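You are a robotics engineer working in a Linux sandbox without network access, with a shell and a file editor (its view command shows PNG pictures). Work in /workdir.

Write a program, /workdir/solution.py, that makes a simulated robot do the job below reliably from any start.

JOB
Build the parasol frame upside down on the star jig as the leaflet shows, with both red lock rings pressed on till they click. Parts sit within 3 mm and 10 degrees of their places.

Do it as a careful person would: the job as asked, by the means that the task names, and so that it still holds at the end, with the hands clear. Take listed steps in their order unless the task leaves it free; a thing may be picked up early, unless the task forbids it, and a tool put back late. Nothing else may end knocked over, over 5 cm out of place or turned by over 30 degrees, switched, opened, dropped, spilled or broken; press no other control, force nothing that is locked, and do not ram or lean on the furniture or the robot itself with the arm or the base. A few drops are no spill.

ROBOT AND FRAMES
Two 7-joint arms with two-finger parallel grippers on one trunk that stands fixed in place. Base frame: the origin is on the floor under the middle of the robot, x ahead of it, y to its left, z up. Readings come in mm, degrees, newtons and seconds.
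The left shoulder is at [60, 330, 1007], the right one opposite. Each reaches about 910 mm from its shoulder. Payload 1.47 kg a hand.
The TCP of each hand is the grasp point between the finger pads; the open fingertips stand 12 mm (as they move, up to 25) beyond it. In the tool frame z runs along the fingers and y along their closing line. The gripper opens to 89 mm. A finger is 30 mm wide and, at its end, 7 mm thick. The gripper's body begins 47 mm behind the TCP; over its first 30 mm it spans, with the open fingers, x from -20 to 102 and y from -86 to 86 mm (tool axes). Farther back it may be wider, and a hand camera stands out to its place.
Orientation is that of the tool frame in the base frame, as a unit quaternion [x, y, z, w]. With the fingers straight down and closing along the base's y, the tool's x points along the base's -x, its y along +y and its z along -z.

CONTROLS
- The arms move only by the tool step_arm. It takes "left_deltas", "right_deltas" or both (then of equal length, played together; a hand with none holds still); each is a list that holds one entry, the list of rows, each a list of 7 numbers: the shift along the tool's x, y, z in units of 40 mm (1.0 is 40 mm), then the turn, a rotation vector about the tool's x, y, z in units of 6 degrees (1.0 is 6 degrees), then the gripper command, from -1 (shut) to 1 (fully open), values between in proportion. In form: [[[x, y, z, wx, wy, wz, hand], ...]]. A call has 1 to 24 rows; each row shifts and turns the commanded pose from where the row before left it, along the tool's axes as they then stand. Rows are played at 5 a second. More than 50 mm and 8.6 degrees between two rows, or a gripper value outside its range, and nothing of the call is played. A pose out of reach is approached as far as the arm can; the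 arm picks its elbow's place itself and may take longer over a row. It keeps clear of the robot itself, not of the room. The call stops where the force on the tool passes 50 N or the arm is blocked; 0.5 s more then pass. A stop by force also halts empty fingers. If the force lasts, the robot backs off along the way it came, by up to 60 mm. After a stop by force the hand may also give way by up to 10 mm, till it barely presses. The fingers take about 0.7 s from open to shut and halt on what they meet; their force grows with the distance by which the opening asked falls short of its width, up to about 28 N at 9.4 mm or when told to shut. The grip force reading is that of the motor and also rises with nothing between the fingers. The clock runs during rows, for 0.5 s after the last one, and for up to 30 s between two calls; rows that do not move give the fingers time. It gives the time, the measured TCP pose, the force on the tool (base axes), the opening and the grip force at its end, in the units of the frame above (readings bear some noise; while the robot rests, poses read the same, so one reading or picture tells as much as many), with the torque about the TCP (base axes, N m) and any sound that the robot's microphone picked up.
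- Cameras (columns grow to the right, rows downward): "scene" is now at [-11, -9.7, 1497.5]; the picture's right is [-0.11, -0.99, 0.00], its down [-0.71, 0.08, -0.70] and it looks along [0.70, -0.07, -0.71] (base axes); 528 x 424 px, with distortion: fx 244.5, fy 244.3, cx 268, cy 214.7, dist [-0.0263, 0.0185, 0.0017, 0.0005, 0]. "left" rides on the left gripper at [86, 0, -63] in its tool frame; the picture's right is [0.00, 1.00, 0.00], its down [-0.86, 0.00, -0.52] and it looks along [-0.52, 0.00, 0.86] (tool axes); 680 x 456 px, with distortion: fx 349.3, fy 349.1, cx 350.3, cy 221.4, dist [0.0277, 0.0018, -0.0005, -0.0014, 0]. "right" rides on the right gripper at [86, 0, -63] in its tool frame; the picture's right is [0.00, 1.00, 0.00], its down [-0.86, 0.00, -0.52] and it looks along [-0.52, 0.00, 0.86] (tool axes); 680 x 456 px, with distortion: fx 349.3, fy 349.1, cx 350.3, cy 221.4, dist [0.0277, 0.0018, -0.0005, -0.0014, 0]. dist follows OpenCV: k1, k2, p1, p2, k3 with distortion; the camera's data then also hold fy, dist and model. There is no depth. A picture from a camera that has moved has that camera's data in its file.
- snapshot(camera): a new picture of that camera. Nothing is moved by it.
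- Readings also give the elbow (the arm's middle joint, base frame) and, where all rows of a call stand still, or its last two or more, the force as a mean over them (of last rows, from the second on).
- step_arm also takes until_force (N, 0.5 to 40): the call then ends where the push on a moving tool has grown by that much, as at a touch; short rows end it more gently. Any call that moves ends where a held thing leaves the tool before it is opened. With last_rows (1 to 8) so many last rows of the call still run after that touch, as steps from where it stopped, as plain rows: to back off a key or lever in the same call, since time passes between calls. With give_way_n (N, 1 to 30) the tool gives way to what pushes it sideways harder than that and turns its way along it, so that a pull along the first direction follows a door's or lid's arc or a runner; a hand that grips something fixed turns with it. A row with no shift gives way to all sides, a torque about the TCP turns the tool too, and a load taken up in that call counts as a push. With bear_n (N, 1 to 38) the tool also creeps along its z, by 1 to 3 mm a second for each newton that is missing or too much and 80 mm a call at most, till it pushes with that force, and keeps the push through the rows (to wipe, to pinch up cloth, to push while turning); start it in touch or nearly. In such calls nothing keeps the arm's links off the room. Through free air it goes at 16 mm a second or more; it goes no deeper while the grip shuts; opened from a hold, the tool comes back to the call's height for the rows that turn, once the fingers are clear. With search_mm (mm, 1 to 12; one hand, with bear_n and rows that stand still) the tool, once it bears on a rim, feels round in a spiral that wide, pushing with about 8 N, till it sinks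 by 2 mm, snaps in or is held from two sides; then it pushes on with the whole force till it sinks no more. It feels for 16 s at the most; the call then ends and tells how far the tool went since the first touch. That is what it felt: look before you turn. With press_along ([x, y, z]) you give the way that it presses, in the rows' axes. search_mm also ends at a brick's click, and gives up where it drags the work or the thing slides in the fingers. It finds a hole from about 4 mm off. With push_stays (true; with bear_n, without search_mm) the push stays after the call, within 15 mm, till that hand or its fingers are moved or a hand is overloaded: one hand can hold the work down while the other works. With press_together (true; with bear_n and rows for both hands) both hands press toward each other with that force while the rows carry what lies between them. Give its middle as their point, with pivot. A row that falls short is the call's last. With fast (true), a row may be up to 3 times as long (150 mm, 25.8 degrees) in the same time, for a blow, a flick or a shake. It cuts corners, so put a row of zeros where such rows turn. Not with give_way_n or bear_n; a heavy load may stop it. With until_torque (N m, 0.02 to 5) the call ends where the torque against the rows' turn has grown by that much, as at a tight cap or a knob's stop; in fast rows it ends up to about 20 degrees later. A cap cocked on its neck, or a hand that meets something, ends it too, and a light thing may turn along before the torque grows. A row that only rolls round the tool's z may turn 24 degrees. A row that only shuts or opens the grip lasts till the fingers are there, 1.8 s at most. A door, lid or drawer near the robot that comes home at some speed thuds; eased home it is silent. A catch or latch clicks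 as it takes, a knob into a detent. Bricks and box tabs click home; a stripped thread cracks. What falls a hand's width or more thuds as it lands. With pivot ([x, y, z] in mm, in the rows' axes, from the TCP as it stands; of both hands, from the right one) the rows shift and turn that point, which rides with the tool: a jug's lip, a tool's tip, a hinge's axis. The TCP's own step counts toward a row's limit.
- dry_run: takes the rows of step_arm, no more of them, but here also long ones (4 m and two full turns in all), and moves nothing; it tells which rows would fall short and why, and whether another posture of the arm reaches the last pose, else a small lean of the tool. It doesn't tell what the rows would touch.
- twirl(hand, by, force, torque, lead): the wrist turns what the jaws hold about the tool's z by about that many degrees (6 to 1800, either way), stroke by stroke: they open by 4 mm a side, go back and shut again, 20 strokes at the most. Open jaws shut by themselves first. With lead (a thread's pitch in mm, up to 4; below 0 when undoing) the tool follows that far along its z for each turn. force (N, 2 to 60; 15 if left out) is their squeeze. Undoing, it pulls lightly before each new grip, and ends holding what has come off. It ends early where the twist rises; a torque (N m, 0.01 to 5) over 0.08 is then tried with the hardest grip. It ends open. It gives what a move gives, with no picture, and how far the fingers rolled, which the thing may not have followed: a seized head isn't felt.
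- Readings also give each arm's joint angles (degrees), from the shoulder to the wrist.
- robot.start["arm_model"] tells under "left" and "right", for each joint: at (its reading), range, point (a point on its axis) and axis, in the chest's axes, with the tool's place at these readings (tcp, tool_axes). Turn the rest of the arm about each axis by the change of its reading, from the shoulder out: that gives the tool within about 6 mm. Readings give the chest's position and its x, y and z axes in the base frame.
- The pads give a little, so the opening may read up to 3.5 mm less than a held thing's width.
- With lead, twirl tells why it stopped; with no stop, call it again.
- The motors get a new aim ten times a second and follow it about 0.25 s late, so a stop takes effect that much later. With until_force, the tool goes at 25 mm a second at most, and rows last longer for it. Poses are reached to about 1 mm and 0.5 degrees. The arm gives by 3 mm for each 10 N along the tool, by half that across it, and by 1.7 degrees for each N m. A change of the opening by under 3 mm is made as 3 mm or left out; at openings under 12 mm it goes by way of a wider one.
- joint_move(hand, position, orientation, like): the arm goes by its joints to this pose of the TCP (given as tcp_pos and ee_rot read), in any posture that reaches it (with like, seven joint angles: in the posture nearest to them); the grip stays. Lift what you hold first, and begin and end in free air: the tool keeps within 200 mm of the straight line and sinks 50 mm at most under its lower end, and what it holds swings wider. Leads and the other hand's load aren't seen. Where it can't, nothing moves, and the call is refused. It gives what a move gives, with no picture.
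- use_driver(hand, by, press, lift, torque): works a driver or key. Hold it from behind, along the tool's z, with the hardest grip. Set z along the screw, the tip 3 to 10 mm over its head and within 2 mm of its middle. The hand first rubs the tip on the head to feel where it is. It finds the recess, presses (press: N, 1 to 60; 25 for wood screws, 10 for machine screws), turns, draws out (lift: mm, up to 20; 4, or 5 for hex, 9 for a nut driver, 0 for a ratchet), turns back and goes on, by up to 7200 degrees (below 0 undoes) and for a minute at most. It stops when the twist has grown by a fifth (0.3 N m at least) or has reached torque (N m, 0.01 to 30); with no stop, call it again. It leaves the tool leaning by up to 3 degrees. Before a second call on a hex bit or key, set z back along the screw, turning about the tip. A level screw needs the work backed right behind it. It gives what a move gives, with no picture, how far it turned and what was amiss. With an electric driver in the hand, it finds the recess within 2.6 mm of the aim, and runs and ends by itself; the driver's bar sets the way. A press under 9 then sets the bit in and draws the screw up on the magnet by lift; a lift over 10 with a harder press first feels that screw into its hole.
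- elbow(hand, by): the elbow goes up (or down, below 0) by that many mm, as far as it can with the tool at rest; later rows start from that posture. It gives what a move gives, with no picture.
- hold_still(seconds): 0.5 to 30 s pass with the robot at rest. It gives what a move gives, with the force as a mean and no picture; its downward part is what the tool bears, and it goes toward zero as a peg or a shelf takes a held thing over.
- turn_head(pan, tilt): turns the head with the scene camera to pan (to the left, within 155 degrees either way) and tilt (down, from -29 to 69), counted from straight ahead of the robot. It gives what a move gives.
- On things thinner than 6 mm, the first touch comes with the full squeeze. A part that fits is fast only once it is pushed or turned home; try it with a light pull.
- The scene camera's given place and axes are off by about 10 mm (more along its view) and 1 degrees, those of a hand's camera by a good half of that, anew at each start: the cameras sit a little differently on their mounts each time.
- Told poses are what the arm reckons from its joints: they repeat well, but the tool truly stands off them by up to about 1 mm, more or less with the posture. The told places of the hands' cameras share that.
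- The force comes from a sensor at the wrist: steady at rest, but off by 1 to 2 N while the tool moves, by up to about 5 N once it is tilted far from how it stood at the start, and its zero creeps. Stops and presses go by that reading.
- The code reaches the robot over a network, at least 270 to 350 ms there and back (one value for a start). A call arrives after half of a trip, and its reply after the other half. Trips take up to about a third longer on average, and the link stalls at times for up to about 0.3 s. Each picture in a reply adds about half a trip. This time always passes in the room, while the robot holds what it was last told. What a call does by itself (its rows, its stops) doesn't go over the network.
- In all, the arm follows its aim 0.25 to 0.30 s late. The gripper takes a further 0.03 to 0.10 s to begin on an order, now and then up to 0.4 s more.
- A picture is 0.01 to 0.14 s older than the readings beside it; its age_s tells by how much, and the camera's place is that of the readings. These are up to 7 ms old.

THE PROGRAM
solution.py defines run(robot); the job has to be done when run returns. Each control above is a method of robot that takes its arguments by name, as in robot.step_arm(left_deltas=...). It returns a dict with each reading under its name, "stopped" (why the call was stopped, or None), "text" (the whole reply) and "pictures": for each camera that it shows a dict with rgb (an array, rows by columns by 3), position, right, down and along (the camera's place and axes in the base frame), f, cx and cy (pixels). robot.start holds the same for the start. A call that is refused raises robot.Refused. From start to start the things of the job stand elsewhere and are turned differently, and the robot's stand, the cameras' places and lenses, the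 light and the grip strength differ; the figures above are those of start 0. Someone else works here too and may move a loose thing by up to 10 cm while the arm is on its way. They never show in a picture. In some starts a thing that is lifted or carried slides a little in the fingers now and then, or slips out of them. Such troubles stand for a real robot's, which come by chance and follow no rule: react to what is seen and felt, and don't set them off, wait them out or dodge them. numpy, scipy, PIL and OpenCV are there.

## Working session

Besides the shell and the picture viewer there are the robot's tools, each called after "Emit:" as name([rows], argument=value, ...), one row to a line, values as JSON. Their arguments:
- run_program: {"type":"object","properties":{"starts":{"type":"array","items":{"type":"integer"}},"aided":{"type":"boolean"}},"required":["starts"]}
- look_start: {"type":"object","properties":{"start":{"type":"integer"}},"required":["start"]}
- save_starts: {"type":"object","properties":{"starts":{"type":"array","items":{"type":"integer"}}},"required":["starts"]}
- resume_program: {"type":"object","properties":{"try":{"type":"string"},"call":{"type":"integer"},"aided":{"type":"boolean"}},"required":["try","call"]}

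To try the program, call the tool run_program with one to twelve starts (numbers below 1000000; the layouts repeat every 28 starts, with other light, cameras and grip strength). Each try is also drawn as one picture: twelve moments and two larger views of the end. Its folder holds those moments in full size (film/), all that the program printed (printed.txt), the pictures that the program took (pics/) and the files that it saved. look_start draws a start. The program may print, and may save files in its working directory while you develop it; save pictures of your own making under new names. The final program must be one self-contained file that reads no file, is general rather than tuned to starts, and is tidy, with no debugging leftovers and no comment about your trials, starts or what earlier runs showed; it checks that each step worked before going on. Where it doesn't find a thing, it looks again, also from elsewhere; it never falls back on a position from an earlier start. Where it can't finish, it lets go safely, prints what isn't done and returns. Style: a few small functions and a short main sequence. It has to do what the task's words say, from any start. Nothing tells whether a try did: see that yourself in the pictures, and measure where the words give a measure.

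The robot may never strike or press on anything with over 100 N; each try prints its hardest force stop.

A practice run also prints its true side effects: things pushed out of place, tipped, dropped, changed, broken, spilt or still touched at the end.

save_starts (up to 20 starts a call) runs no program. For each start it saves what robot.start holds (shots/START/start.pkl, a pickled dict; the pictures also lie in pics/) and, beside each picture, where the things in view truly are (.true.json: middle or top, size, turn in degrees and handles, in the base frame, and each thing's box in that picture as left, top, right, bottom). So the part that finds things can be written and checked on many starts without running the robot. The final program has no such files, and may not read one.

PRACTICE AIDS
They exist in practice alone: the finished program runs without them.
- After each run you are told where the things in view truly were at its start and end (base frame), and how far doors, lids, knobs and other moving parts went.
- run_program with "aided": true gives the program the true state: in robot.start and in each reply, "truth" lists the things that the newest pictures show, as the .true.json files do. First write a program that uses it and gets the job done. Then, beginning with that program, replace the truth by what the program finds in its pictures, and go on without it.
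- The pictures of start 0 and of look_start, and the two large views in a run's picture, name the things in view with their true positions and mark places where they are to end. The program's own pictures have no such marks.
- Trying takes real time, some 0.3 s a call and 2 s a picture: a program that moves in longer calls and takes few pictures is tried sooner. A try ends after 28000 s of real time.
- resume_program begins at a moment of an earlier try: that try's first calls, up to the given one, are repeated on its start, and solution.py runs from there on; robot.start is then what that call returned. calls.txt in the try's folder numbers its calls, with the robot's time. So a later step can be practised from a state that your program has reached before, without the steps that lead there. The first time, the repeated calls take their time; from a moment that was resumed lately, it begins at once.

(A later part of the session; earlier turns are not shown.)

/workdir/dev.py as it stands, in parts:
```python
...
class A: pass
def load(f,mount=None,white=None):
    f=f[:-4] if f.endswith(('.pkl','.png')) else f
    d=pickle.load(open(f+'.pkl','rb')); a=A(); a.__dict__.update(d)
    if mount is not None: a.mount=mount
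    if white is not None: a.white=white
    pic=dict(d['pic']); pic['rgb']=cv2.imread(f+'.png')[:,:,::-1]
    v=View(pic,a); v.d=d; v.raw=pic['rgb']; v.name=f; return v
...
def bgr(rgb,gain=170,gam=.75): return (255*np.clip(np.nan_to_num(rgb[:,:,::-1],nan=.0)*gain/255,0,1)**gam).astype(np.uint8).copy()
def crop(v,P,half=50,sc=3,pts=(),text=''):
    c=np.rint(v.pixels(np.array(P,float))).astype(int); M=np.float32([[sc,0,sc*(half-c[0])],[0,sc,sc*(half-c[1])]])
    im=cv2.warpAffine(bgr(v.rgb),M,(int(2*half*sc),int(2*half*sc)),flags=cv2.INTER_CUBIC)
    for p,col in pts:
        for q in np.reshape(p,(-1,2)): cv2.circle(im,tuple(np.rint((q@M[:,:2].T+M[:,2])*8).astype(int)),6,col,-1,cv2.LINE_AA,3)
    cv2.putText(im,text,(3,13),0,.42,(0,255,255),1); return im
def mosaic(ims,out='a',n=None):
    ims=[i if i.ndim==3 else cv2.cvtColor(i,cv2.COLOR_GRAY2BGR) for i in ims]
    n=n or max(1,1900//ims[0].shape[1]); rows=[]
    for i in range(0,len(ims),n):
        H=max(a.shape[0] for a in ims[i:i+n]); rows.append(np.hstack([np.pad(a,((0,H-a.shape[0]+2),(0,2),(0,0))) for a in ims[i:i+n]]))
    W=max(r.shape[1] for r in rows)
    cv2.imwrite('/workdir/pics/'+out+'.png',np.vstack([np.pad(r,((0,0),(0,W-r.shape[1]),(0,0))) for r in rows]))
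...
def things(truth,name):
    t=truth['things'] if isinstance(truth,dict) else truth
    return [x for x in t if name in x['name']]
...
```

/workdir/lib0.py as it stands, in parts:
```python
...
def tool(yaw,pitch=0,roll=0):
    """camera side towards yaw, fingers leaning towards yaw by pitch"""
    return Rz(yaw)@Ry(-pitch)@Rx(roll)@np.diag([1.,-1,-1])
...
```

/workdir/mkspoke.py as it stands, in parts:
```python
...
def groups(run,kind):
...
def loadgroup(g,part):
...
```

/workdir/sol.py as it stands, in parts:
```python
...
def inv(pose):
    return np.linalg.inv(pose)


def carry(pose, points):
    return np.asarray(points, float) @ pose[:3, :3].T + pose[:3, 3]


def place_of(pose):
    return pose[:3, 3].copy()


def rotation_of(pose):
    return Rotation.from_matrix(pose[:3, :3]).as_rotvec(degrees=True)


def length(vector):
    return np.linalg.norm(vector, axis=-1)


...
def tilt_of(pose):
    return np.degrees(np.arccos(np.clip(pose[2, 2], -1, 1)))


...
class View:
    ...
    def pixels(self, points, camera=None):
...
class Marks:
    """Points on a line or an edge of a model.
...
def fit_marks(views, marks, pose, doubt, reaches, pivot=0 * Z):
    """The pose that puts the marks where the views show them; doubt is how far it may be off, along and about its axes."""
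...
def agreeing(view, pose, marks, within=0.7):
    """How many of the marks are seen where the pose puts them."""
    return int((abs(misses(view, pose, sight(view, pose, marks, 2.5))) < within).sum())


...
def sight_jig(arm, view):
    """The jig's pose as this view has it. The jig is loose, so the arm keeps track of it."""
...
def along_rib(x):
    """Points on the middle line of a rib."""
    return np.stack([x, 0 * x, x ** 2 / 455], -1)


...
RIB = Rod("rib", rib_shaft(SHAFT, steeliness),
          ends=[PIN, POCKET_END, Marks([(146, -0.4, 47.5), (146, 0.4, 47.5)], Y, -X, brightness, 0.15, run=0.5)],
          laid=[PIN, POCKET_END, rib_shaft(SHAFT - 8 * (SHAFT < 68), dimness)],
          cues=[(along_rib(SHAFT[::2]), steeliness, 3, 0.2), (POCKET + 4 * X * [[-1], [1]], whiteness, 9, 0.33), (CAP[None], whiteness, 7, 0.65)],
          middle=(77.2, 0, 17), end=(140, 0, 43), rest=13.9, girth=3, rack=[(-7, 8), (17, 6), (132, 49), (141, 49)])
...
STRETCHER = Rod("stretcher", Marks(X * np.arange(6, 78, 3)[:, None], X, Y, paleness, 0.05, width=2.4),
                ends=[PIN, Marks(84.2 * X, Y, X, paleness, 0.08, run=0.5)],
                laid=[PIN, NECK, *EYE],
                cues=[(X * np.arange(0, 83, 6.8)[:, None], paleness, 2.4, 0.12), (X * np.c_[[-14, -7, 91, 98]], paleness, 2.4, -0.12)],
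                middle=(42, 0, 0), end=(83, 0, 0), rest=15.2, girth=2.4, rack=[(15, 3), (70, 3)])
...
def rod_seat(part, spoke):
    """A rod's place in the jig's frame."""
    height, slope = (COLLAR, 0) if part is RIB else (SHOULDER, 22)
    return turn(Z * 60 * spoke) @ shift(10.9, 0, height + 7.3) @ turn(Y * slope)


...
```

```bash
cd /workdir && cat > t_sp4.py <<'P'
from mkspoke import *
import os
if not os.path.exists('/tmp/sp_rb.pkl'):
    D=[]
    for run in sorted(glob.glob('runs/027*')+glob.glob('runs/028*')):
        for g in groups(run,'rib'):
            vs,k,lab=loadgroup(g,RIB); D.append((g,[v.camera for v in vs],k,lab))
    pickle.dump(D,open('/tmp/sp_rb.pkl','wb'))
D=pickle.load(open('/tmp/sp_rb.pkl','rb'))
def get(d):
    vs=[load(f) for f in d[0]]
    for v,c in zip(vs,d[1]): v.camera=c
    return vs
part=RIB
for d in D:
    vs=get(d); k,lab=d[2:]
    seat=rod_seat(part,k)
    sh=RIB.laid[2]
    pose=fit_marks(vs,[PIN,sh,POCKET_END],seat,[4,1,0,0,5,3],(7,4,2),part.end)
    off=carry(inv(seat)@pose,0*X)
    good=lab[1][0] in(765,766) and lab[1][1] in (820,821)
    print(d[0][0][5:-4],k,'GOOD' if good else 'bad ',off.round(1),[(agreeing(v,pose,[PIN],1),agreeing(v,pose,[sh],1),agreeing(v,pose,[POCKET_END],1.5)) for v in vs],'' if good else lab)
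P
python3 t_sp4.py
```

```text
027_start1/v017 0 GOOD [-1.2 -0.  -0.3] [(1, 24, 1), (2, 11, 0)] 
027_start1/v023 1 bad  [-1.7 -3.   5.2] [(1, 19, 1), (1, 18, 1), (2, 24, 1)] (array([85. , -1. , 49.2]), [765.0, 825.0], 1, 2)
027_start1/v028 1 GOOD [-1.7  3.3  0.1] [(2, 15, 1), (0, 18, 1), (2, 24, 1)] 
027_start1/v033 1 bad  [-1.7 -2.6  5.4] [(1, 18, 1), (1, 18, 1), (2, 24, 1)] (array([86. , -0.9, 49.2]), [765.0, 825.0], 1, 2)
027_start1/v038 1 bad  [-1.8 -3.7  5.2] [(1, 20, 1), (2, 18, 1), (2, 24, 1)] (array([86. , -0.9, 49.2]), [765.0, 825.0], 0, 4)
027_start1/v043 1 bad  [-1.7 -1.8  5.2] [(1, 19, 1), (2, 17, 1), (2, 24, 1)] (array([86. , -0.9, 49.2]), [765.0, 825.0], 1, 2)
027_start1/v048 1 bad  [-1.6 -2.6  5.4] [(1, 18, 1), (1, 17, 1), (2, 25, 1)] (array([86. , -1.9, 49.2]), [765.0, 825.0], 2, 3)
027_start1/v053 1 bad  [-1.7 -3.1  5.3] [(1, 20, 1), (2, 18, 1), (2, 24, 1)] (array([86. , -1.8, 49.2]), [765.0, 825.0], 1, 2)
027_start12/v017 0 bad  [2.9 1.6 5.7] [(2, 23, 1), (2, 11, 0), (2, 18, 1)] (array([90. ,  0. , 50.2]), [768.0, 825.0], 1, 4)
027_start12/v022 0 GOOD [-1.1  1.4 -0.5] [(2, 25, 1), (2, 11, 0)] 
027_start12/v028 1 GOOD [-1.7  1.7 -0.2] [(2, 13, 1), (2, 21, 1), (2, 25, 1)] 
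027_start12/v035 2 GOOD [-1.5  1.8 -0.1] [(2, 25, 1), (2, 21, 1)] 
027_start12/v041 3 bad  [  2.7   1.7 -19.9] [(1, 21, 1), (1, 20, 1), (2, 25, 1)] (array([84.7,  0.7, 37.2]), [746.0, 820.0], -1, 8)
027_start12/v045 3 bad  [  2.7  -0.3 -20.2] [(1, 21, 1), (1, 17, 1), (2, 25, 1)] (array([84.2, -0.1, 37.2]), [746.0, 820.0], 0, 8)
027_start12/v050 3 bad  [  2.1  -8.  -20.2] [(0, 21, 1), (1, 14, 1), (1, 25, 1)] (array([83.6, -3.1, 36.2]), [746.0, 819.0], 3, 7)
027_start12/v055 3 bad  [-1.  -3.5  5.5] [(1, 20, 1), (2, 23, 1), (2, 23, 1)] (array([86.3, -2.4, 49.2]), [765.0, 825.0], 3, 5)
027_start12/v060 3 bad  [-1.3 -1.7  5.2] [(1, 20, 1), (2, 23, 1), (2, 24, 1)] (array([86. , -1. , 49.2]), [765.0, 825.0], 0, 2)
027_start12/v065 3 GOOD [-1.   1.8  0.2] [(2, 19, 1), (2, 22, 1)] 
027_start12/v071 4 bad  [ 0.5 -7.1  9.1] [(0, 25, 0), (0, 7, 0), (1, 11, 0)] (array([88. , -5.8, 57.2]), [770.0, 835.0], 1, 4)
027_start12/v076 4 GOOD [-1.2 -0.9 -0.4] [(2, 25, 1), (2, 11, 0)] 
027_start12/v082 5 GOOD [-1.6  0.  -0.8] [(2, 23, 1), (2, 20, 1)] 
028_start1/v017 0 GOOD [-1.4  1.  -0.4] [(2, 25, 1), (1, 11, 0)] 
028_start1/v023 1 GOOD [-1.2  0.  -0.3] [(2, 13, 1), (2, 19, 1), (2, 24, 1)] 
028_start1/v030 2 GOOD [-1.5  0.4 -0.4] [(2, 25, 1), (2, 14, 1)] 
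028_start1/v036 3 GOOD [-1.3 -0.  -0.3] [(2, 21, 1), (2, 23, 1)] 
028_start1/v042 4 GOOD [-1.3  0.  -0.5] [(2, 25, 1), (2, 11, 1)] 
028_start1/v048 5 GOOD [-1.1  0.  -0.6] [(2, 25, 1), (2, 19, 1)] 
028_start12/v017 0 GOOD [-1.4 -1.3 -0.3] [(2, 25, 1), (2, 11, 0)] 
028_start12/v023 1 GOOD [ 0.4 -1.5 -1.5] [(2, 19, 1), (2, 18, 1)] 
028_start12/v029 2 GOOD [-0.1 -0.  -0.2] [(2, 25, 1), (2, 21, 1)] 
028_start12/v035 3 GOOD [-0.2 -0.3 -0.1] [(2, 20, 1), (2, 23, 1)] 
028_start12/v041 4 GOOD [ 0.8 -0.1 -0.1] [(2, 25, 1), (1, 11, 0)] 
028_start12/v047 5 GOOD [-0.4 -0.1 -0.5] [(2, 23, 1), (2, 19, 1)] 
028_start3/v017 0 GOOD [-0.9 -0.2 -0.4] [(2, 25, 1), (2, 14, 1)] 
028_start3/v023 1 GOOD [ 0.4 -0.  -0.2] [(2, 21, 1), (2, 22, 1)] 
028_start3/v029 2 GOOD [0.4 0.  0.2] [(2, 25, 1), (2, 16, 1)] 
028_start3/v035 3 GOOD [ 0.7 -0.2  0.3] [(2, 25, 1), (2, 23, 1)] 
028_start3/v041 4 bad  [  3.4  -0.2 -22.2] [(0, 25, 1), (0, 15, 1), (0, 22, 1)] (array([84. , -0.1, 37.2]), [746.0, 820.0], 0, 8)
028_start3/v046 4 bad  [-1.5 -0.2  5.1] [(2, 25, 1), (2, 14, 1), (2, 25, 1)] (array([85. , -0. , 49.2]), [765.0, 825.0], 0, 2)
028_start3/v051 4 bad  [-1.2 -0.9  5. ] [(2, 25, 1), (2, 14, 1), (2, 23, 1)] (array([85. , -0. , 49.2]), [765.0, 825.0], -1, 4)
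028_start3/v056 4 GOOD [-1.4 -0.3 -0.1] [(2, 25, 1), (2, 14, 1)] 
028_start3/v062 5 GOOD [-0.9 -0.1 -0.6] [(2, 25, 1), (2, 20, 1)] 
028_start4/v017 0 GOOD [-2.   0.1 -0.1] [(1, 23, 1), (2, 13, 1)] 
028_start4/v023 1 GOOD [-0.9 -0.3 -0.2] [(2, 7, 1), (2, 19, 1), (2, 25, 1)] 
028_start4/v030 2 GOOD [-0.9 -0.6 -0.2] [(2, 25, 1), (2, 14, 1)] 
028_start4/v036 3 GOOD [ 0.6 -0.3  0.3] [(2, 23, 1), (2, 23, 1)] 
028_start4/v042 4 GOOD [ 0.5  0.2 -0.5] [(2, 25, 1), (2, 13, 1)] 
028_start4/v048 5 GOOD [-0.8  0.1 -0.5] [(2, 25, 1), (2, 20, 1)] 
028_start7/v017 0 GOOD [-1.2 -0.4 -0.2] [(2, 25, 1), (2, 12, 1)] 
028_start7/v023 1 GOOD [-0.1 -1.1 -0.1] [(2, 14, 1), (1, 20, 1), (2, 24, 1)] 
028_start7/v030 2 GOOD [-0.3 -0.3 -0.3] [(2, 25, 1), (2, 13, 1)] 
028_start7/v036 3 GOOD [-0.5  0.   0.1] [(2, 18, 1), (2, 23, 1)] 
028_start7/v042 4 GOOD [ 0.1 -0.4 -0.8] [(2, 25, 1), (2, 12, 1)] 
028_start7/v048 5 GOOD [-1.2  0.2 -1. ] [(2, 25, 1), (2, 20, 1)] 
028_start8/v017 0 GOOD [-0.9 -0.4  0.1] [(2, 24, 1), (2, 13, 1)] 
028_start8/v023 1 GOOD [-0.7 -0.7 -0.6] [(2, 18, 1), (1, 21, 1)] 
028_start8/v029 2 GOOD [-1.5  0.2 -0.5] [(2, 25, 1), (2, 16, 1)] 
028_start8/v035 3 GOOD [-0.2  0.3 -0.2] [(2, 23, 1), (2, 23, 1)] 
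028_start8/v041 4 GOOD [ 0.5 -0.3  0.1] [(2, 24, 1), (2, 14, 1)] 
028_start8/v047 5 GOOD [-0.6 -0.4 -0.3] [(2, 25, 1), (2, 21, 1)] 
```

```bash
cd /workdir && sed -n '/RES rib 4/,/RES rib 5/p' runs/028_start3/log.txt | cut -c1-215 | grep -v "look v" | head -70
```

```text
RES rib 4 [86.3 -0.  46.9] [766.0, 820.0] 0 0 hubs [0]
#166 step_arm left n=12  t=370.8 [494.7, 216.4, 977.7] F [0.4, 0.5, -1.1] w 88.8 gf 0.1 j [-108, 38, 125, 145, -56, 36, 40]  
#167 step_arm left n=4  t=372.6 [495.1, 215.4, 994.8] F [-0.2, 1.0, -1.0] w 88.8 gf 0.0 j [-108, 39, 127, 144, -54, 40, 39]  
#168 joint_move left n=0 {'hand': 'left', 'position': [495.86780540945256, 215.3525395718563, 995.0], 'like': [14.736850973647886, 0.0, 0.0, 100.0, 0.0, 70.0, 0.0], 'orientation': [0.9556727817250241, -0.12358472648
#169 step_arm left n=4  t=377.4 [496.2, 214.9, 978.0] F [0.1, 0.9, -0.8] w 88.8 gf 0.0 j [-23, -27, 38, 148, 36, 26, -26]  
plan [-104.87    0.     -5.89 -175.73    0.    -38.96] [ 0.  0.  0.  0. -2.  0.]
#171 step_arm left n=7  t=381.6 [595.6, 207.8, 925.2] F [-0.4, 0.8, -0.9] w 31.6 gf 0.0 j [-51, 12, 66, 127, -35, 28, 40]  
#172 step_arm left n=5  t=383.6 [595.4, 207.2, 843.6] F [0.2, 0.6, -0.7] w 31.6 gf 0.1 j [-34, 22, 46, 127, -59, 22, 59]  
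pre [-0.76 -0.06  0.    0.    0.    0.08] (1.0, 0.6)
#174 step_arm left n=4  t=385.9 [594.8, 207.5, 818.7] F [-0.1, 1.0, -0.7] w 14.9 gf 0.0 j [-32, 25, 43, 126, -66, 21, 66]  
#175 step_arm left n=7 {'until_force': 3} t=388.3 [595.2, 207.0, 798.8] F [-0.5, 0.8, -0.9] w 14.9 gf 0.1 j [-28, 28, 40, 125, -72, 20, 70]  
#176 step_arm left n=2  t=389.8 [595.2, 207.1, 798.9] F [-0.5, 0.6, -0.7] w 2.4 gf 24.4 j [-29, 28, 40, 125, -72, 20, 70]  
#177 step_arm left n=7  t=392.1 [595.2, 207.9, 858.7] F [-0.3, 0.8, -1.0] w 2.4 gf 25.0 j [-37, 20, 50, 127, -54, 23, 56]  
#178 step_arm left n=21  t=397.2 [565.6, -221.4, 925.8] F [0.3, 0.4, -0.2] w 2.4 gf 25.0 j [10, 65, 66, 62, -44, 59, -29]  
#180 step_arm left n=7  t=400.1 [565.2, -223.4, 831.9] F [0.3, 0.3, 0.2] w 2.4 gf 24.7 j [10, 72, 63, 66, -48, 50, -29]  
in hand 0 0.16596673844503584 [0. 0. 0.]
#182 step_arm left n=4  t=402.4 [566.2, -223.6, 822.2] F [0.1, 0.2, 0.1] w 2.4 gf 24.1 j [10, 73, 63, 66, -48, 49, -29]  
#183 step_arm left n=4  t=404.1 [566.0, -221.8, 818.9] F [0.0, 0.2, -0.1] w 2.4 gf 24.6 j [9, 73, 63, 67, -49, 48, -29]  
#184 step_arm left n=3  t=405.6 [565.1, -221.5, 819.1] F [0.3, 0.4, -0.2] w 2.4 gf 24.7 j [9, 73, 63, 67, -49, 48, -29]  
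  pin  [11.01 -0.36 28.94] [-0.4  0.3 -0.2]
#185 step_arm left n=11 {'until_force': 4} t=408.7 [565.0, -221.6, 806.8] F [0.6, 0.3, -0.1] w 2.4 gf 25.0 j [9, 74, 62, 67, -49, 47, -29]  
  down 0 [11.03 -0.4  16.64] [-0.3  0.6 -0.1]
#186 step_arm left n=2  t=410.2 [565.0, -221.6, 807.0] F [0.4, 0.4, -0.3] w 12.7 gf 0.0 j [10, 74, 62, 66, -48, 48, -29]  
#187 step_arm left n=6  t=412.3 [564.7, -222.0, 847.2] F [0.4, 0.5, -0.1] w 12.7 gf 0.0 j [9, 70, 63, 66, -46, 51, -29]  
#188 step_arm left n=15  t=416.2 [535.9, -132.5, 925.8] F [0.5, 0.3, -0.6] w 88.8 gf 0.0 j [-5, 36, 56, 104, -56, 32, 36]  
#189 step_arm left n=4  t=417.9 [535.8, -132.2, 894.7] F [0.5, 0.7, -0.4] w 88.8 gf 0.0 j [-2, 38, 52, 104, -59, 28, 39]  
on_spoke [-1.22  0.1  -9.87 -2.37 -0.26 -6.3 ] [0.96]
#191 step_arm left n=9  t=421.2 [439.2, -111.4, 925.3] F [0.2, 0.4, -0.5] w 88.8 gf 0.0 j [-17, 23, 67, 123, -51, 23, 37]  
#192 step_arm left n=4  t=422.9 [439.5, -111.5, 894.3] F [0.4, 0.2, -0.3] w 88.8 gf 0.0 j [-11, 25, 59, 124, -58, 20, 42]  
on_spoke [ -3.4    0.07 -23.3   -9.84  -0.28  -6.22] [0.93 0.57]
#194 step_arm left n=10  t=426.5 [594.1, -116.2, 925.4] F [0.4, 0.5, -1.0] w 88.8 gf 0.0 j [-3, 41, 53, 95, -55, 34, 34]  
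#195 step_arm left n=4  t=428.2 [594.6, -116.6, 894.5] F [0.5, 0.4, -0.5] w 88.8 gf 0.1 j [-1, 43, 49, 96, -58, 31, 36]  
on_spoke [  2.98  -0.18 -21.7   -4.96  -0.31  -1.39] [0.93 0.57 0.82]
plan [-105.81    0.      2.   -177.27    0.    -31.26] [ 0.  0.  0.  0. -2.  0.]
#197 step_arm left n=15  t=433.0 [564.2, -220.7, 925.4] F [0.3, 0.5, -0.2] w 15.1 gf 0.0 j [9, 65, 68, 64, -44, 58, -30]  
#198 step_arm left n=5  t=435.0 [563.3, -221.2, 842.3] F [0.5, 0.2, 0.0] w 15.1 gf 0.0 j [8, 70, 63, 68, -46, 48, -30]  
#199 step_arm left n=4  t=436.8 [564.3, -220.3, 817.7] F [0.2, 0.3, -0.1] w 15.1 gf 0.1 j [8, 73, 63, 68, -49, 47, -29]  
#200 step_arm left n=7 {'until_force': 3} t=439.0 [564.8, -220.4, 797.9] F [0.4, 0.3, 0.0] w 15.1 gf 0.1 j [8, 74, 62, 68, -49, 45, -30]  
#201 step_arm left n=2  t=440.6 [564.8, -220.3, 797.8] F [0.5, 0.2, -0.1] w 2.4 gf 24.3 j [8, 74, 62, 68, -49, 45, -30]  
#202 step_arm left n=7  t=442.9 [564.4, -220.1, 858.5] F [0.5, 0.1, -0.6] w 2.4 gf 24.6 j [8, 69, 64, 68, -46, 50, -30]  
#203 step_arm left n=8  t=445.4 [564.3, -222.8, 925.3] F [0.2, 0.6, -0.1] w 2.4 gf 24.6 j [16, 65, 64, 54, -45, 66, -29]  
#205 step_arm left n=7  t=448.3 [564.0, -224.3, 829.7] F [0.1, 0.4, -0.2] w 2.4 gf 24.8 j [14, 71, 60, 60, -47, 56, -29]  
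in hand 0 0.16022242388760333 [0. 0. 0.]
#207 step_arm left n=4  t=450.6 [565.0, -223.6, 821.0] F [0.2, 0.5, 0.0] w 2.4 gf 24.6 j [14, 72, 60, 61, -47, 54, -30]  
#208 step_arm left n=4  t=452.4 [564.8, -222.4, 817.5] F [-0.1, 0.6, 0.0] w 2.4 gf 24.9 j [14, 72, 60, 61, -47, 54, -30]  
#209 step_arm left n=3  t=454.0 [564.3, -222.3, 817.9] F [0.1, 0.5, 0.0] w 2.4 gf 24.8 j [14, 72, 60, 62, -47, 54, -29]  
  pin  [10.97 -0.04 28.94] [-0.5   0.1   0.01]
#210 step_arm left n=11 {'until_force': 4} t=457.4 [564.6, -221.9, 807.8] F [0.1, 0.5, -0.5] w 2.4 gf 24.8 j [14, 73, 61, 61, -49, 54, -29] stopped in row 11 (left hand): the force on the tool changed 
  down 0 [10.16  0.02 19.52] [-0.51  0.1  -0.49]
#211 step_arm left n=2  t=458.9 [564.4, -221.7, 808.7] F [0.4, 0.6, -0.3] w 12.7 gf 0.0 j [13, 73, 61, 61, -49, 54, -29]  
#212 step_arm left n=6  t=461.0 [564.8, -221.1, 848.3] F [0.3, 0.6, -0.4] w 12.7 gf 0.0 j [13, 70, 62, 60, -47, 58, -29]  
#213 step_arm left n=15  t=464.9 [535.3, -132.1, 924.6] F [0.4, 0.6, -0.6] w 88.8 gf 0.1 j [-4, 36, 55, 104, -54, 30, 35]  
#214 step_arm left n=4  t=466.6 [535.9, -132.3, 893.7] F [0.7, 0.6, -0.7] w 88.8 gf 0.1 j [-2, 38, 52, 104, -60, 28, 39]  
on_spoke [-1.43 -0.22  4.31 -1.16 -0.48  3.4 ] [1.]
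#216 step_arm left n=9  t=470.0 [439.5, -111.0, 924.5] F [0.6, 0.6, -0.7] w 88.8 gf 0.1 j [-17, 23, 67, 124, -51, 22, 37]  
#217 step_arm left n=4  t=471.7 [439.0, -111.7, 894.0] F [0.1, 0.5, -0.6] w 88.8 gf 0.1 j [-11, 25, 59, 124, -58, 19, 42]  
on_spoke [-1.5  -0.17  5.13  0.08 -0.49 -0.4 ] [1.   0.61]
#219 step_arm left n=10  t=475.3 [594.0, -116.2, 925.5] F [0.4, 0.4, -0.7] w 88.8 gf 0.0 j [-2, 40, 52, 95, -54, 34, 33]  
#220 step_arm left n=4  t=477.1 [593.8, -116.2, 894.3] F [0.5, 0.2, -0.2] w 88.8 gf 0.1 j [-1, 43, 49, 96, -58, 31, 36]  
on_spoke [-1.47 -0.21  5.12  0.02 -0.52 -0.05] [1.   0.61 1.  ]
plan [-103.23    0.    -13.79 -173.87    0.    -46.59] [ 0.  0.  0.  0. -2.  0.]
#222 step_arm left n=15  t=481.9 [563.6, -221.7, 925.0] F [0.7, 0.4, -0.1] w 15.1 gf 0.0 j [9, 64, 66, 64, -42, 57, -30]  
#223 step_arm left n=5  t=483.8 [563.8, -221.6, 853.6] F [0.4, 0.1, -0.1] w 15.1 gf 0.1 j [8, 70, 64, 67, -47, 50, -29]  
#224 step_arm left n=4  t=485.5 [563.6, -222.2, 829.1] F [0.3, 0.1, 0.0] w 15.1 gf 0.0 j [9, 71, 62, 68, -48, 48, -29]  
#225 step_arm left n=7 {'until_force': 3} t=487.8 [563.6, -221.0, 809.0] F [0.6, 0.1, -0.1] w 15.1 gf 0.1 j [9, 73, 61, 68, -48, 46, -29]  
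#226 step_arm left n=2  t=489.6 [564.1, -220.9, 809.2] F [2.4, -0.3, -0.3] w 2.4 gf 24.6 j [9, 73, 61, 68, -48, 46, -29]  
#227 step_arm left n=7  t=491.9 [563.9, -221.8, 869.1] F [0.6, 0.4, -0.2] w 2.4 gf 24.8 j [8, 69, 65, 66, -46, 52, -29]  
#228 step_arm left n=8  t=494.4 [564.7, -219.3, 925.2] F [0.4, 0.1, -0.1] w 2.4 gf 24.4 j [5, 65, 69, 69, -43, 52, -30]  
#230 step_arm left n=7  t=497.4 [564.1, -220.7, 831.6] F [0.5, 0.4, 0.1] w 2.4 gf 24.2 j [6, 72, 64, 72, -48, 44, -30]  
in hand 0 -0.036218460828422394 [0. 0. 0.]
```

```bash
cd /workdir && cat > t_v2.py <<'P'
from dev import *
import sys
ims=[]
for n in sys.argv[2:]:
    v=load(f'runs/{sys.argv[1]}/v{int(n):03d}'); e=v.d['extra']
    P=v.tool@e['held']
    ims.append(np.hstack([cv2.resize(bgr(v.rgb),None,fx=.88,fy=.88)[:400],crop(v,place_of(P),50,4,[(v.pixels(carry(P,[0*X,10*X,[0,2.5,0],[0,-2.5,0]])),(0,0,255))],v.name[-4:]+v.d['tag'])]))
mosaic(ims,n=2)
P
python3 t_v2.py 028_start3 34 40 45 55
```

```text
(no output)
```

View /workdir/pics/a.png

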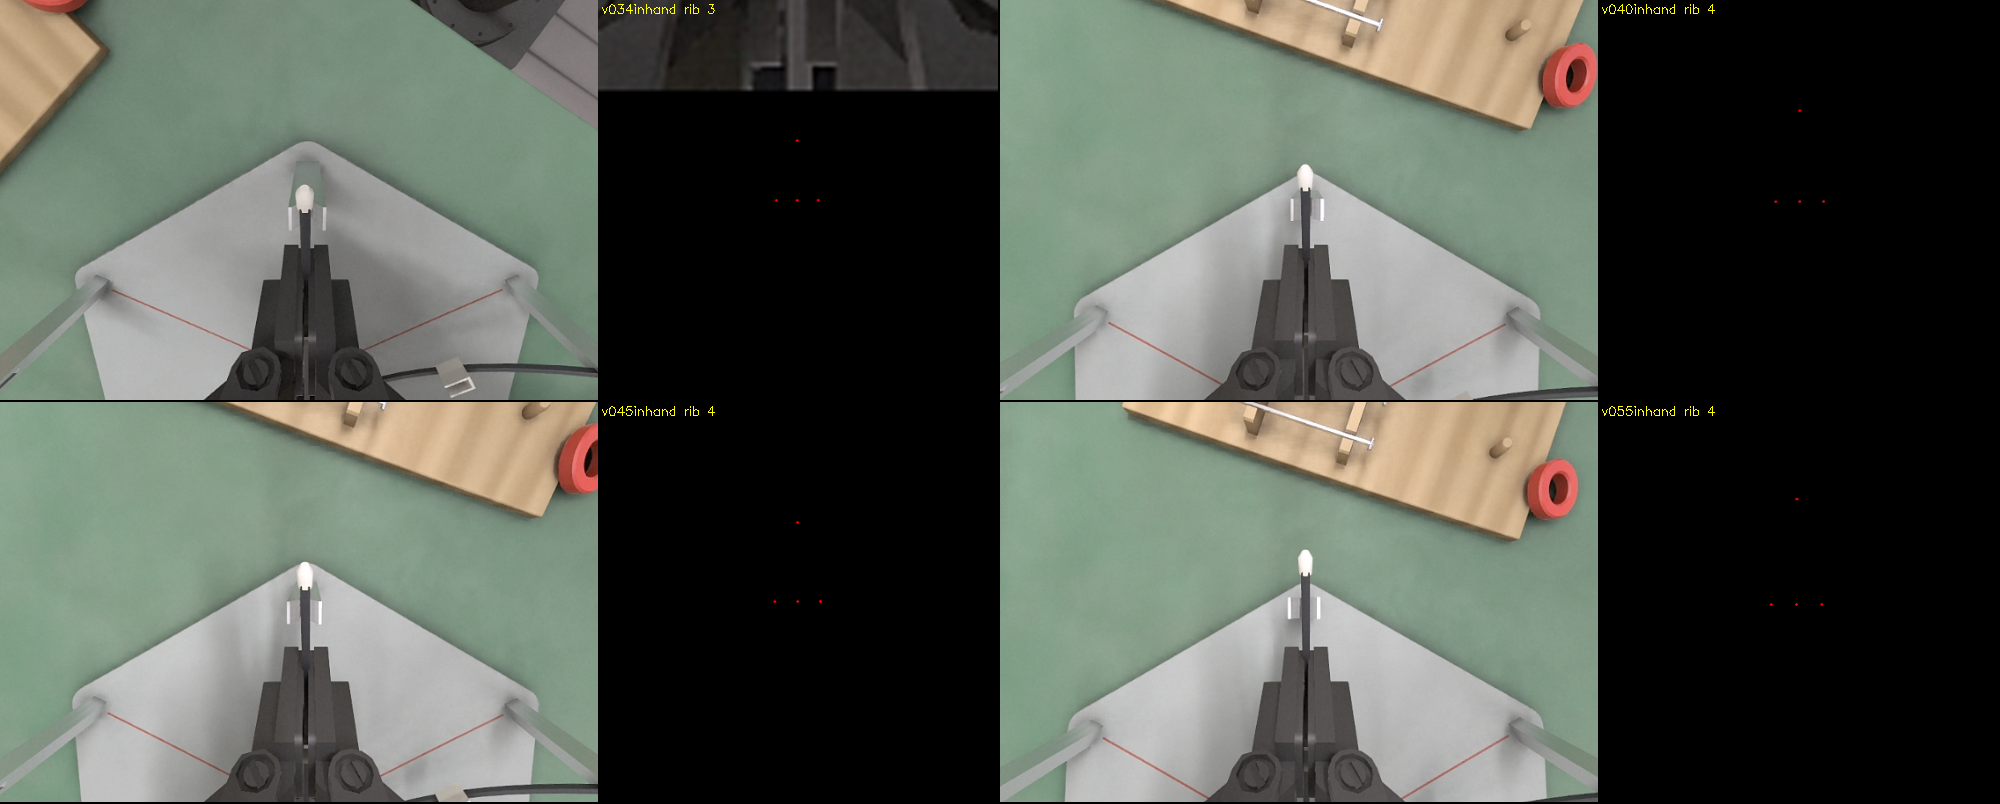

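```bash
cd /workdir && cat > t_slide.py <<'P'
from dev import *
import sys
for run in sorted(sum([glob.glob('runs/'+p+'*') for p in sys.argv[1:]],[])):
    seen=set(); out=[]
    for f in sorted(glob.glob(run+'/v[0-9]*.pkl')):
        d=pickle.load(open(f,'rb'))
        w=d['tag'].split()
        if w and w[0]=='inhand' and w[1] in('rib','stretcher') and d['tag'] not in seen:
            seen.add(d['tag']); part=RIB if w[1]=='rib' else STRETCHER
            P=d['pose']@d['extra']['held']; m=carry(P,part.middle)
            ts=[t for t in things(d['truth'],w[1]) if 'holder' not in t['name']]
            if not ts: out.append('?'); continue
            t=min(ts,key=lambda t:length(np.array(t['centre'])-m))
            e=(np.array(t['centre'])-m)@P[:3,:3]
            if length(e)>30: out.append('?'); continue
            out.append(f"{w[1][0]}{w[2]}:{e[0]:.1f},{e[2]:.1f},{t['tilt']-tilt_of(P):.0f}")
    print(run[5:],' '.join(out))
P
python3 t_slide.py 025 026 028
```

```text
025_start0 r0:-1.6,9.3,-0 r1:-0.8,8.8,-0 r2:-0.9,8.6,-0 r3:-1.1,9.7,-0 r4:-2.2,8.5,0 r5:-1.3,8.7,-0 s0:-1.1,0.2,-0 s1:-0.1,0.2,-0 s2:0.4,0.1,0 s3:0.1,-0.0,0 s4:0.1,-0.4,0 s5:-0.2,-0.5,0
025_start10 r0:-2.2,7.5,0 r1:-1.8,7.3,-0 r2:-2.3,9.0,0 r3:-1.9,7.6,-0 r4:-1.8,8.7,-0 r5:-1.5,7.3,1 s0:0.5,-0.9,-0 s1:-0.5,-1.2,0 s2:0.4,-1.2,0 s3:1.4,1.2,-0 s4:3.1,1.4,-0 s5:1.6,0.7,-1
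026_start1 r0:-1.3,9.7,-0 r1:-1.9,9.1,-0 r2:-3.0,9.1,-0 r3:-3.1,10.2,0 r4:-2.2,10.1,-0 r5:-1.5,9.7,-0 s0:0.1,0.3,0
026_start11 r0:-1.0,8.7,-0 r1:-0.8,8.1,1 r2:-1.8,8.7,-0 r3:-1.1,8.6,0 r4:-1.7,7.7,0 r5:-1.8,8.2,0 s0:0.2,-0.3,0 s1:-0.5,-0.5,0 s2:-0.0,-0.1,-0 s3:-0.6,-0.6,-0 s4:-0.2,-0.5,0 s5:0.7,-0.8,0
026_start12 r0:-1.7,9.1,-0 r1:-0.0,8.5,-0
026_start13 r0:-0.8,8.4,-0 r1:-1.3,8.4,-0 r2:-1.5,9.0,0 r3:-1.7,8.5,0 r4:-1.3,8.6,1 r5:-1.5,8.4,-0 s0:0.3,-0.6,0 s1:1.4,-0.2,-0 s2:1.4,0.5,0 s3:0.4,-0.0,-0 s4:0.1,0.1,-0 s5:-0.7,-0.3,0
026_start14 r0:-1.4,9.4,-0 r1:-1.1,9.2,0 r2:-1.0,8.4,0 r3:0.1,7.0,2 r4:-0.2,8.8,1 r5:-1.1,8.8,0 s0:0.5,-0.6,0 s1:0.6,-0.8,0 s2:0.8,-0.7,-0 s3:0.9,0.0,0 s4:0.8,-0.8,-0 s5:0.6,0.2,0
026_start15 r0:-1.1,8.3,-0 r1:-0.6,8.5,1
026_start3 
026_start4 r0:-0.8,8.8,0 r1:-1.1,9.2,-0
026_start5 r0:-1.6,8.9,-0 r1:-0.4,9.5,1 r2:-1.3,8.9,-0 r3:-1.1,8.7,0 r4:-2.4,8.4,1 r5:-1.5,9.0,1 s0:0.1,0.7,-0 s1:-0.2,-0.4,0 s2:-0.5,-0.6,-0 s3:-0.5,0.0,-0 s4:-0.1,0.3,0 s5:0.1,0.7,-0
026_start7 r0:-1.1,8.7,-0 r1:-0.2,8.0,1
026_start8 r0:0.0,8.2,0 r1:0.2,8.4,1
026_start9 r0:-2.1,8.1,-0 r1:-0.4,7.8,-0
028_start1 r0:-1.4,9.8,1 r1:-1.5,9.2,0 r2:-2.4,9.9,0 r3:-2.7,9.2,-0 r4:-2.0,9.9,-0 r5:-1.0,10.1,1 s0:-0.7,-0.4,-0 s1:-0.5,0.4,-0 s2:-0.7,0.3,-0
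028_start12 r0:-2.4,3.5,7 r1:-1.2,7.8,0 r2:-1.6,5.8,3 r3:-0.6,8.5,-0 r4:-0.9,8.0,0 r5:-0.7,7.5,-0 s0:0.3,0.2,-0 s1:0.8,-0.5,0 s2:-0.0,-0.3,-0
028_start3 r0:-0.4,9.0,0 r1:-0.3,9.0,0 r2:-1.4,9.0,0 r3:-0.8,8.3,-0 r4:-0.4,2.8,7 r5:-0.4,4.6,4 s0:0.2,-0.9,0 s1:0.5,-0.3,0 s2:0.3,-0.5,-0
028_start4 r0:-1.2,8.9,-0 r1:-1.0,8.6,1 r2:-1.0,9.6,0 r3:-0.1,9.2,0 r4:-0.9,9.0,0 r5:-0.2,8.4,0 s0:-0.1,2.2,-0
028_start7 r0:-0.7,7.3,-0 r1:-0.2,8.0,-0 r2:-0.4,7.3,0 r3:-0.8,7.7,0 r4:-1.4,7.1,0 r5:-1.3,7.9,0 s0:1.1,-0.6,-0 s1:0.5,0.4,0 s2:-0.5,-0.1,-0
028_start8 r0:0.1,8.2,0 r1:-0.5,8.4,-0 r2:-0.9,8.8,0 r3:-1.4,7.8,0 r4:-0.7,8.9,-0 r5:-0.6,9.1,-0 s0:0.6,0.1,-0 s1:-0.2,-0.1,-0 s2:-0.2,-0.1,0 s3:0.4,-0.7,-0 s4:-0.2,-0.2,0
```

```bash
cd /workdir && cat > t_v3.py <<'P'
from dev import *
import sys
ims=[]
for n in (41,42,43,46,47,48,51,52,53,56,57):
    v=load(f'runs/028_start3/v{n:03d}'); a=A(); a.jig=v.d['jig']; j=sight_jig(a,v)
    S=j@rod_seat(RIB,4)
    print(n,[(t['centre'],t['yaw']) for t in things(v.d['truth'],'notch')])
    ims.append(crop(v,place_of(S),32,5,[(v.pixels(carry(S,[0*X,10*X])),(0,0,255))],v.name[-4:]))
mosaic(ims)
P
python3 t_v3.py; sed -n '/RES rib 4/,/RES rib 5/p' runs/028_start3/log.txt | grep -E "down|pin |in hand|RES|on_spoke"
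```

```text
41 [([565.0, -115.0, 770.0], -90.0)]
42 [([565.0, -115.0, 770.0], -90.0)]
43 [([565.0, -115.0, 770.0], -90.0)]
46 [([565.0, -114.0, 770.0], -82.0)]
47 [([565.0, -114.0, 770.0], -82.0)]
48 [([565.0, -114.0, 770.0], -82.0)]
51 [([565.0, -115.0, 770.0], -83.0)]
52 [([565.0, -115.0, 770.0], -83.0)]
53 [([565.0, -115.0, 770.0], -83.0)]
56 [([565.0, -115.0, 770.0], -88.0)]
57 [([565.0, -115.0, 770.0], -88.0)]
RES rib 4 [86.3 -0.  46.9] [766.0, 820.0] 0 0 hubs [0]
in hand 0 0.16596673844503584 [0. 0. 0.]
  pin  [11.01 -0.36 28.94] [-0.4  0.3 -0.2]
  down 0 [11.03 -0.4  16.64] [-0.3  0.6 -0.1]
on_spoke [-1.22  0.1  -9.87 -2.37 -0.26 -6.3 ] [0.96]
on_spoke [ -3.4    0.07 -23.3   -9.84  -0.28  -6.22] [0.93 0.57]
on_spoke [  2.98  -0.18 -21.7   -4.96  -0.31  -1.39] [0.93 0.57 0.82]
in hand 0 0.16022242388760333 [0. 0. 0.]
  pin  [10.97 -0.04 28.94] [-0.5   0.1   0.01]
  down 0 [10.16  0.02 19.52] [-0.51  0.1  -0.49]
on_spoke [-1.43 -0.22  4.31 -1.16 -0.48  3.4 ] [1.]
on_spoke [-1.5  -0.17  5.13  0.08 -0.49 -0.4 ] [1.   0.61]
on_spoke [-1.47 -0.21  5.12  0.02 -0.52 -0.05] [1.   0.61 1.  ]
in hand 0 -0.036218460828422394 [0. 0. 0.]
  pin  [11.01 -0.49 29.01] [ 0.1  0.4 -0.3]
  down 0 [11.78 -0.09 23.13] [-0.6   0.3   0.31]
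on_spoke [-1.23 -1.02  3.63 -1.22  0.13  3.6 ] [1.]
on_spoke [-1.14 -0.94  5.5   0.81  0.12 -1.47] [1.   0.61]
on_spoke [-1.28 -0.92  5.03  0.17 -0.13 -0.01] [1.   0.61 0.93]
in hand 0 -0.003042311416038501 [0. 0. 0.]
  pin  [10.73  0.01 28.43] [-0.11  0.3  -0.8 ]
  down 0 [11.2  -0.01 19.32] [0.11 0.3  0.8 ]
on_spoke [-1.43 -0.36 -0.49 -1.5  -0.21 -0.27] [1.]
on_spoke [-1.51 -0.31  0.26 -1.12 -0.23 -1.02] [1.   0.64]
RES rib 5 [85.5  0.3 45.9] [765.0, 820.0] 0 0 hubs [2]
```

View /workdir/pics/a.png

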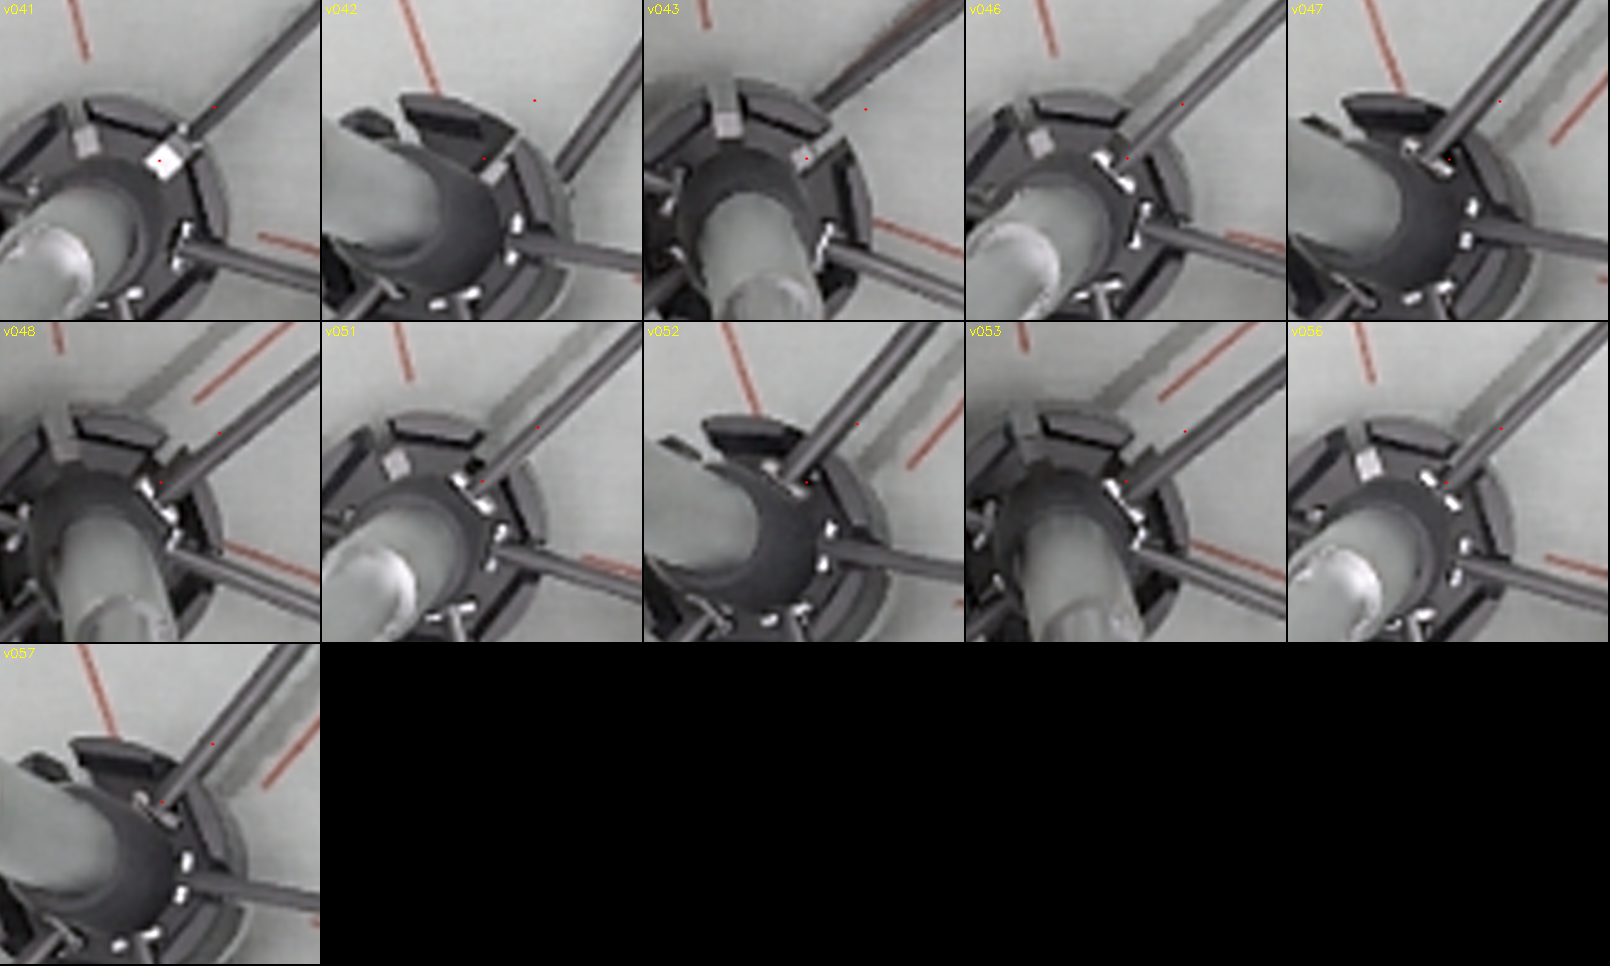

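```bash
cd /workdir && cat > t_piv.py <<'P'
from dev import *
import sys
CAPM=Marks([(146, -0.4, 47.5), (146, 0.4, 47.5)], Y, -X, brightness, 0.15, run=0.5)
for run in sorted(sum([glob.glob('runs/'+p+'*') for p in sys.argv[1:]],[])):
    seen=set(); out=[]
    for f in sorted(glob.glob(run+'/v[0-9]*.pkl')):
        d=pickle.load(open(f,'rb'))
        w=d['tag'].split()
        if w and w[0]=='inhand' and w[1] in('rib',) and d['tag'] not in seen:
            seen.add(d['tag']); part=RIB; v=load(f); v.free[:]=1
            held=d['extra']['held']
            P=d['pose']@held; m=carry(P,part.middle)
            ts=[t for t in things(d['truth'],w[1]) if 'holder' not in t['name']]
            t=min(ts,key=lambda t:length(np.array(t['centre'])-m))
            pivot=along_rib(np.array(105.))
            Q=fit_marks([v],[CAPM],P,[0,0,0,0,10,0],(9,3),pivot)
            out.append(f"{rotation_of(inv(P)@Q)[1]:5.1f}/{t['tilt']-tilt_of(P):2.0f}({agreeing(v,Q,[CAPM])})")
    print(run[5:],' '.join(out))
P
python3 t_piv.py 025 026 028
```

```text
025_start0  -0.3/-0(2)  -0.0/-0(1)   0.8/-0(2)  -0.5/-0(2)   0.4/ 0(1)   0.1/-0(2)
025_start10  -2.1/ 0(2)  -1.6/-0(2)  -2.3/ 0(1)  -1.4/-0(2)   3.6/-0(1)  -0.7/ 1(2)
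026_start1   0.2/-0(1)  -1.9/-0(1)  -2.1/-0(2)  -3.1/ 0(2)  -2.5/-0(2)  -1.0/-0(2)
026_start11  -0.7/-0(2)   0.1/ 1(2)  -2.1/-0(2)  -1.6/ 0(2)  -1.3/ 0(2)  -0.6/ 0(2)
026_start12   0.7/-0(1)   1.0/-0(1)
026_start13  -0.4/-0(2)  -0.4/-0(1)  -1.2/ 0(1)  -1.8/ 0(2)  -1.5/ 1(2)  -1.1/-0(2)
026_start14  -0.0/-0(1) -10.4/ 0(2)  -9.2/ 0(2)  -8.8/ 2(2)   0.0/ 1(1)   0.1/ 0(2)
026_start15  -0.3/-0(2)   0.3/ 1(2)
026_start3 
026_start4  -0.1/ 0(1)  -0.5/-0(1)
026_start5  -0.0/-0(2)  -2.6/ 1(2)  -2.6/-0(2)  -1.9/ 0(2)  -0.4/ 1(2)  -1.3/ 1(2)
026_start7  -0.4/-0(2)   1.4/ 1(1)
026_start8  -1.1/ 0(2)   0.0/ 1(2)
026_start9  -0.2/-0(2)   0.8/-0(1)
028_start1   0.0/ 1(2)  -0.0/ 0(1)  -2.8/ 0(2)  -2.6/-0(2)  -2.3/-0(2)  -0.8/ 1(2)
028_start12  -9.8/ 7(1)   1.2/ 0(1)  -1.3/ 3(1)   0.8/-0(2)   0.3/ 0(2)  -0.1/-0(2)
028_start3   0.4/ 0(1)  -0.0/ 0(1)   1.5/ 0(1)   1.5/-0(2)  -5.5/ 7(2)  -4.9/ 4(2)
028_start4  -0.6/-0(2)   0.4/ 1(2)   1.1/ 0(2)   0.9/ 0(2)   0.1/ 0(2)  -0.2/ 0(2)
028_start7   0.7/-0(2)   0.6/-0(1)   0.7/ 0(2)   1.3/ 0(2)   1.5/ 0(2)   1.0/ 0(2)
028_start8  -0.3/ 0(2)  -0.2/-0(2)   0.7/ 0(2)   0.8/ 0(2)   0.2/-0(2)  -0.1/-0(2)
```

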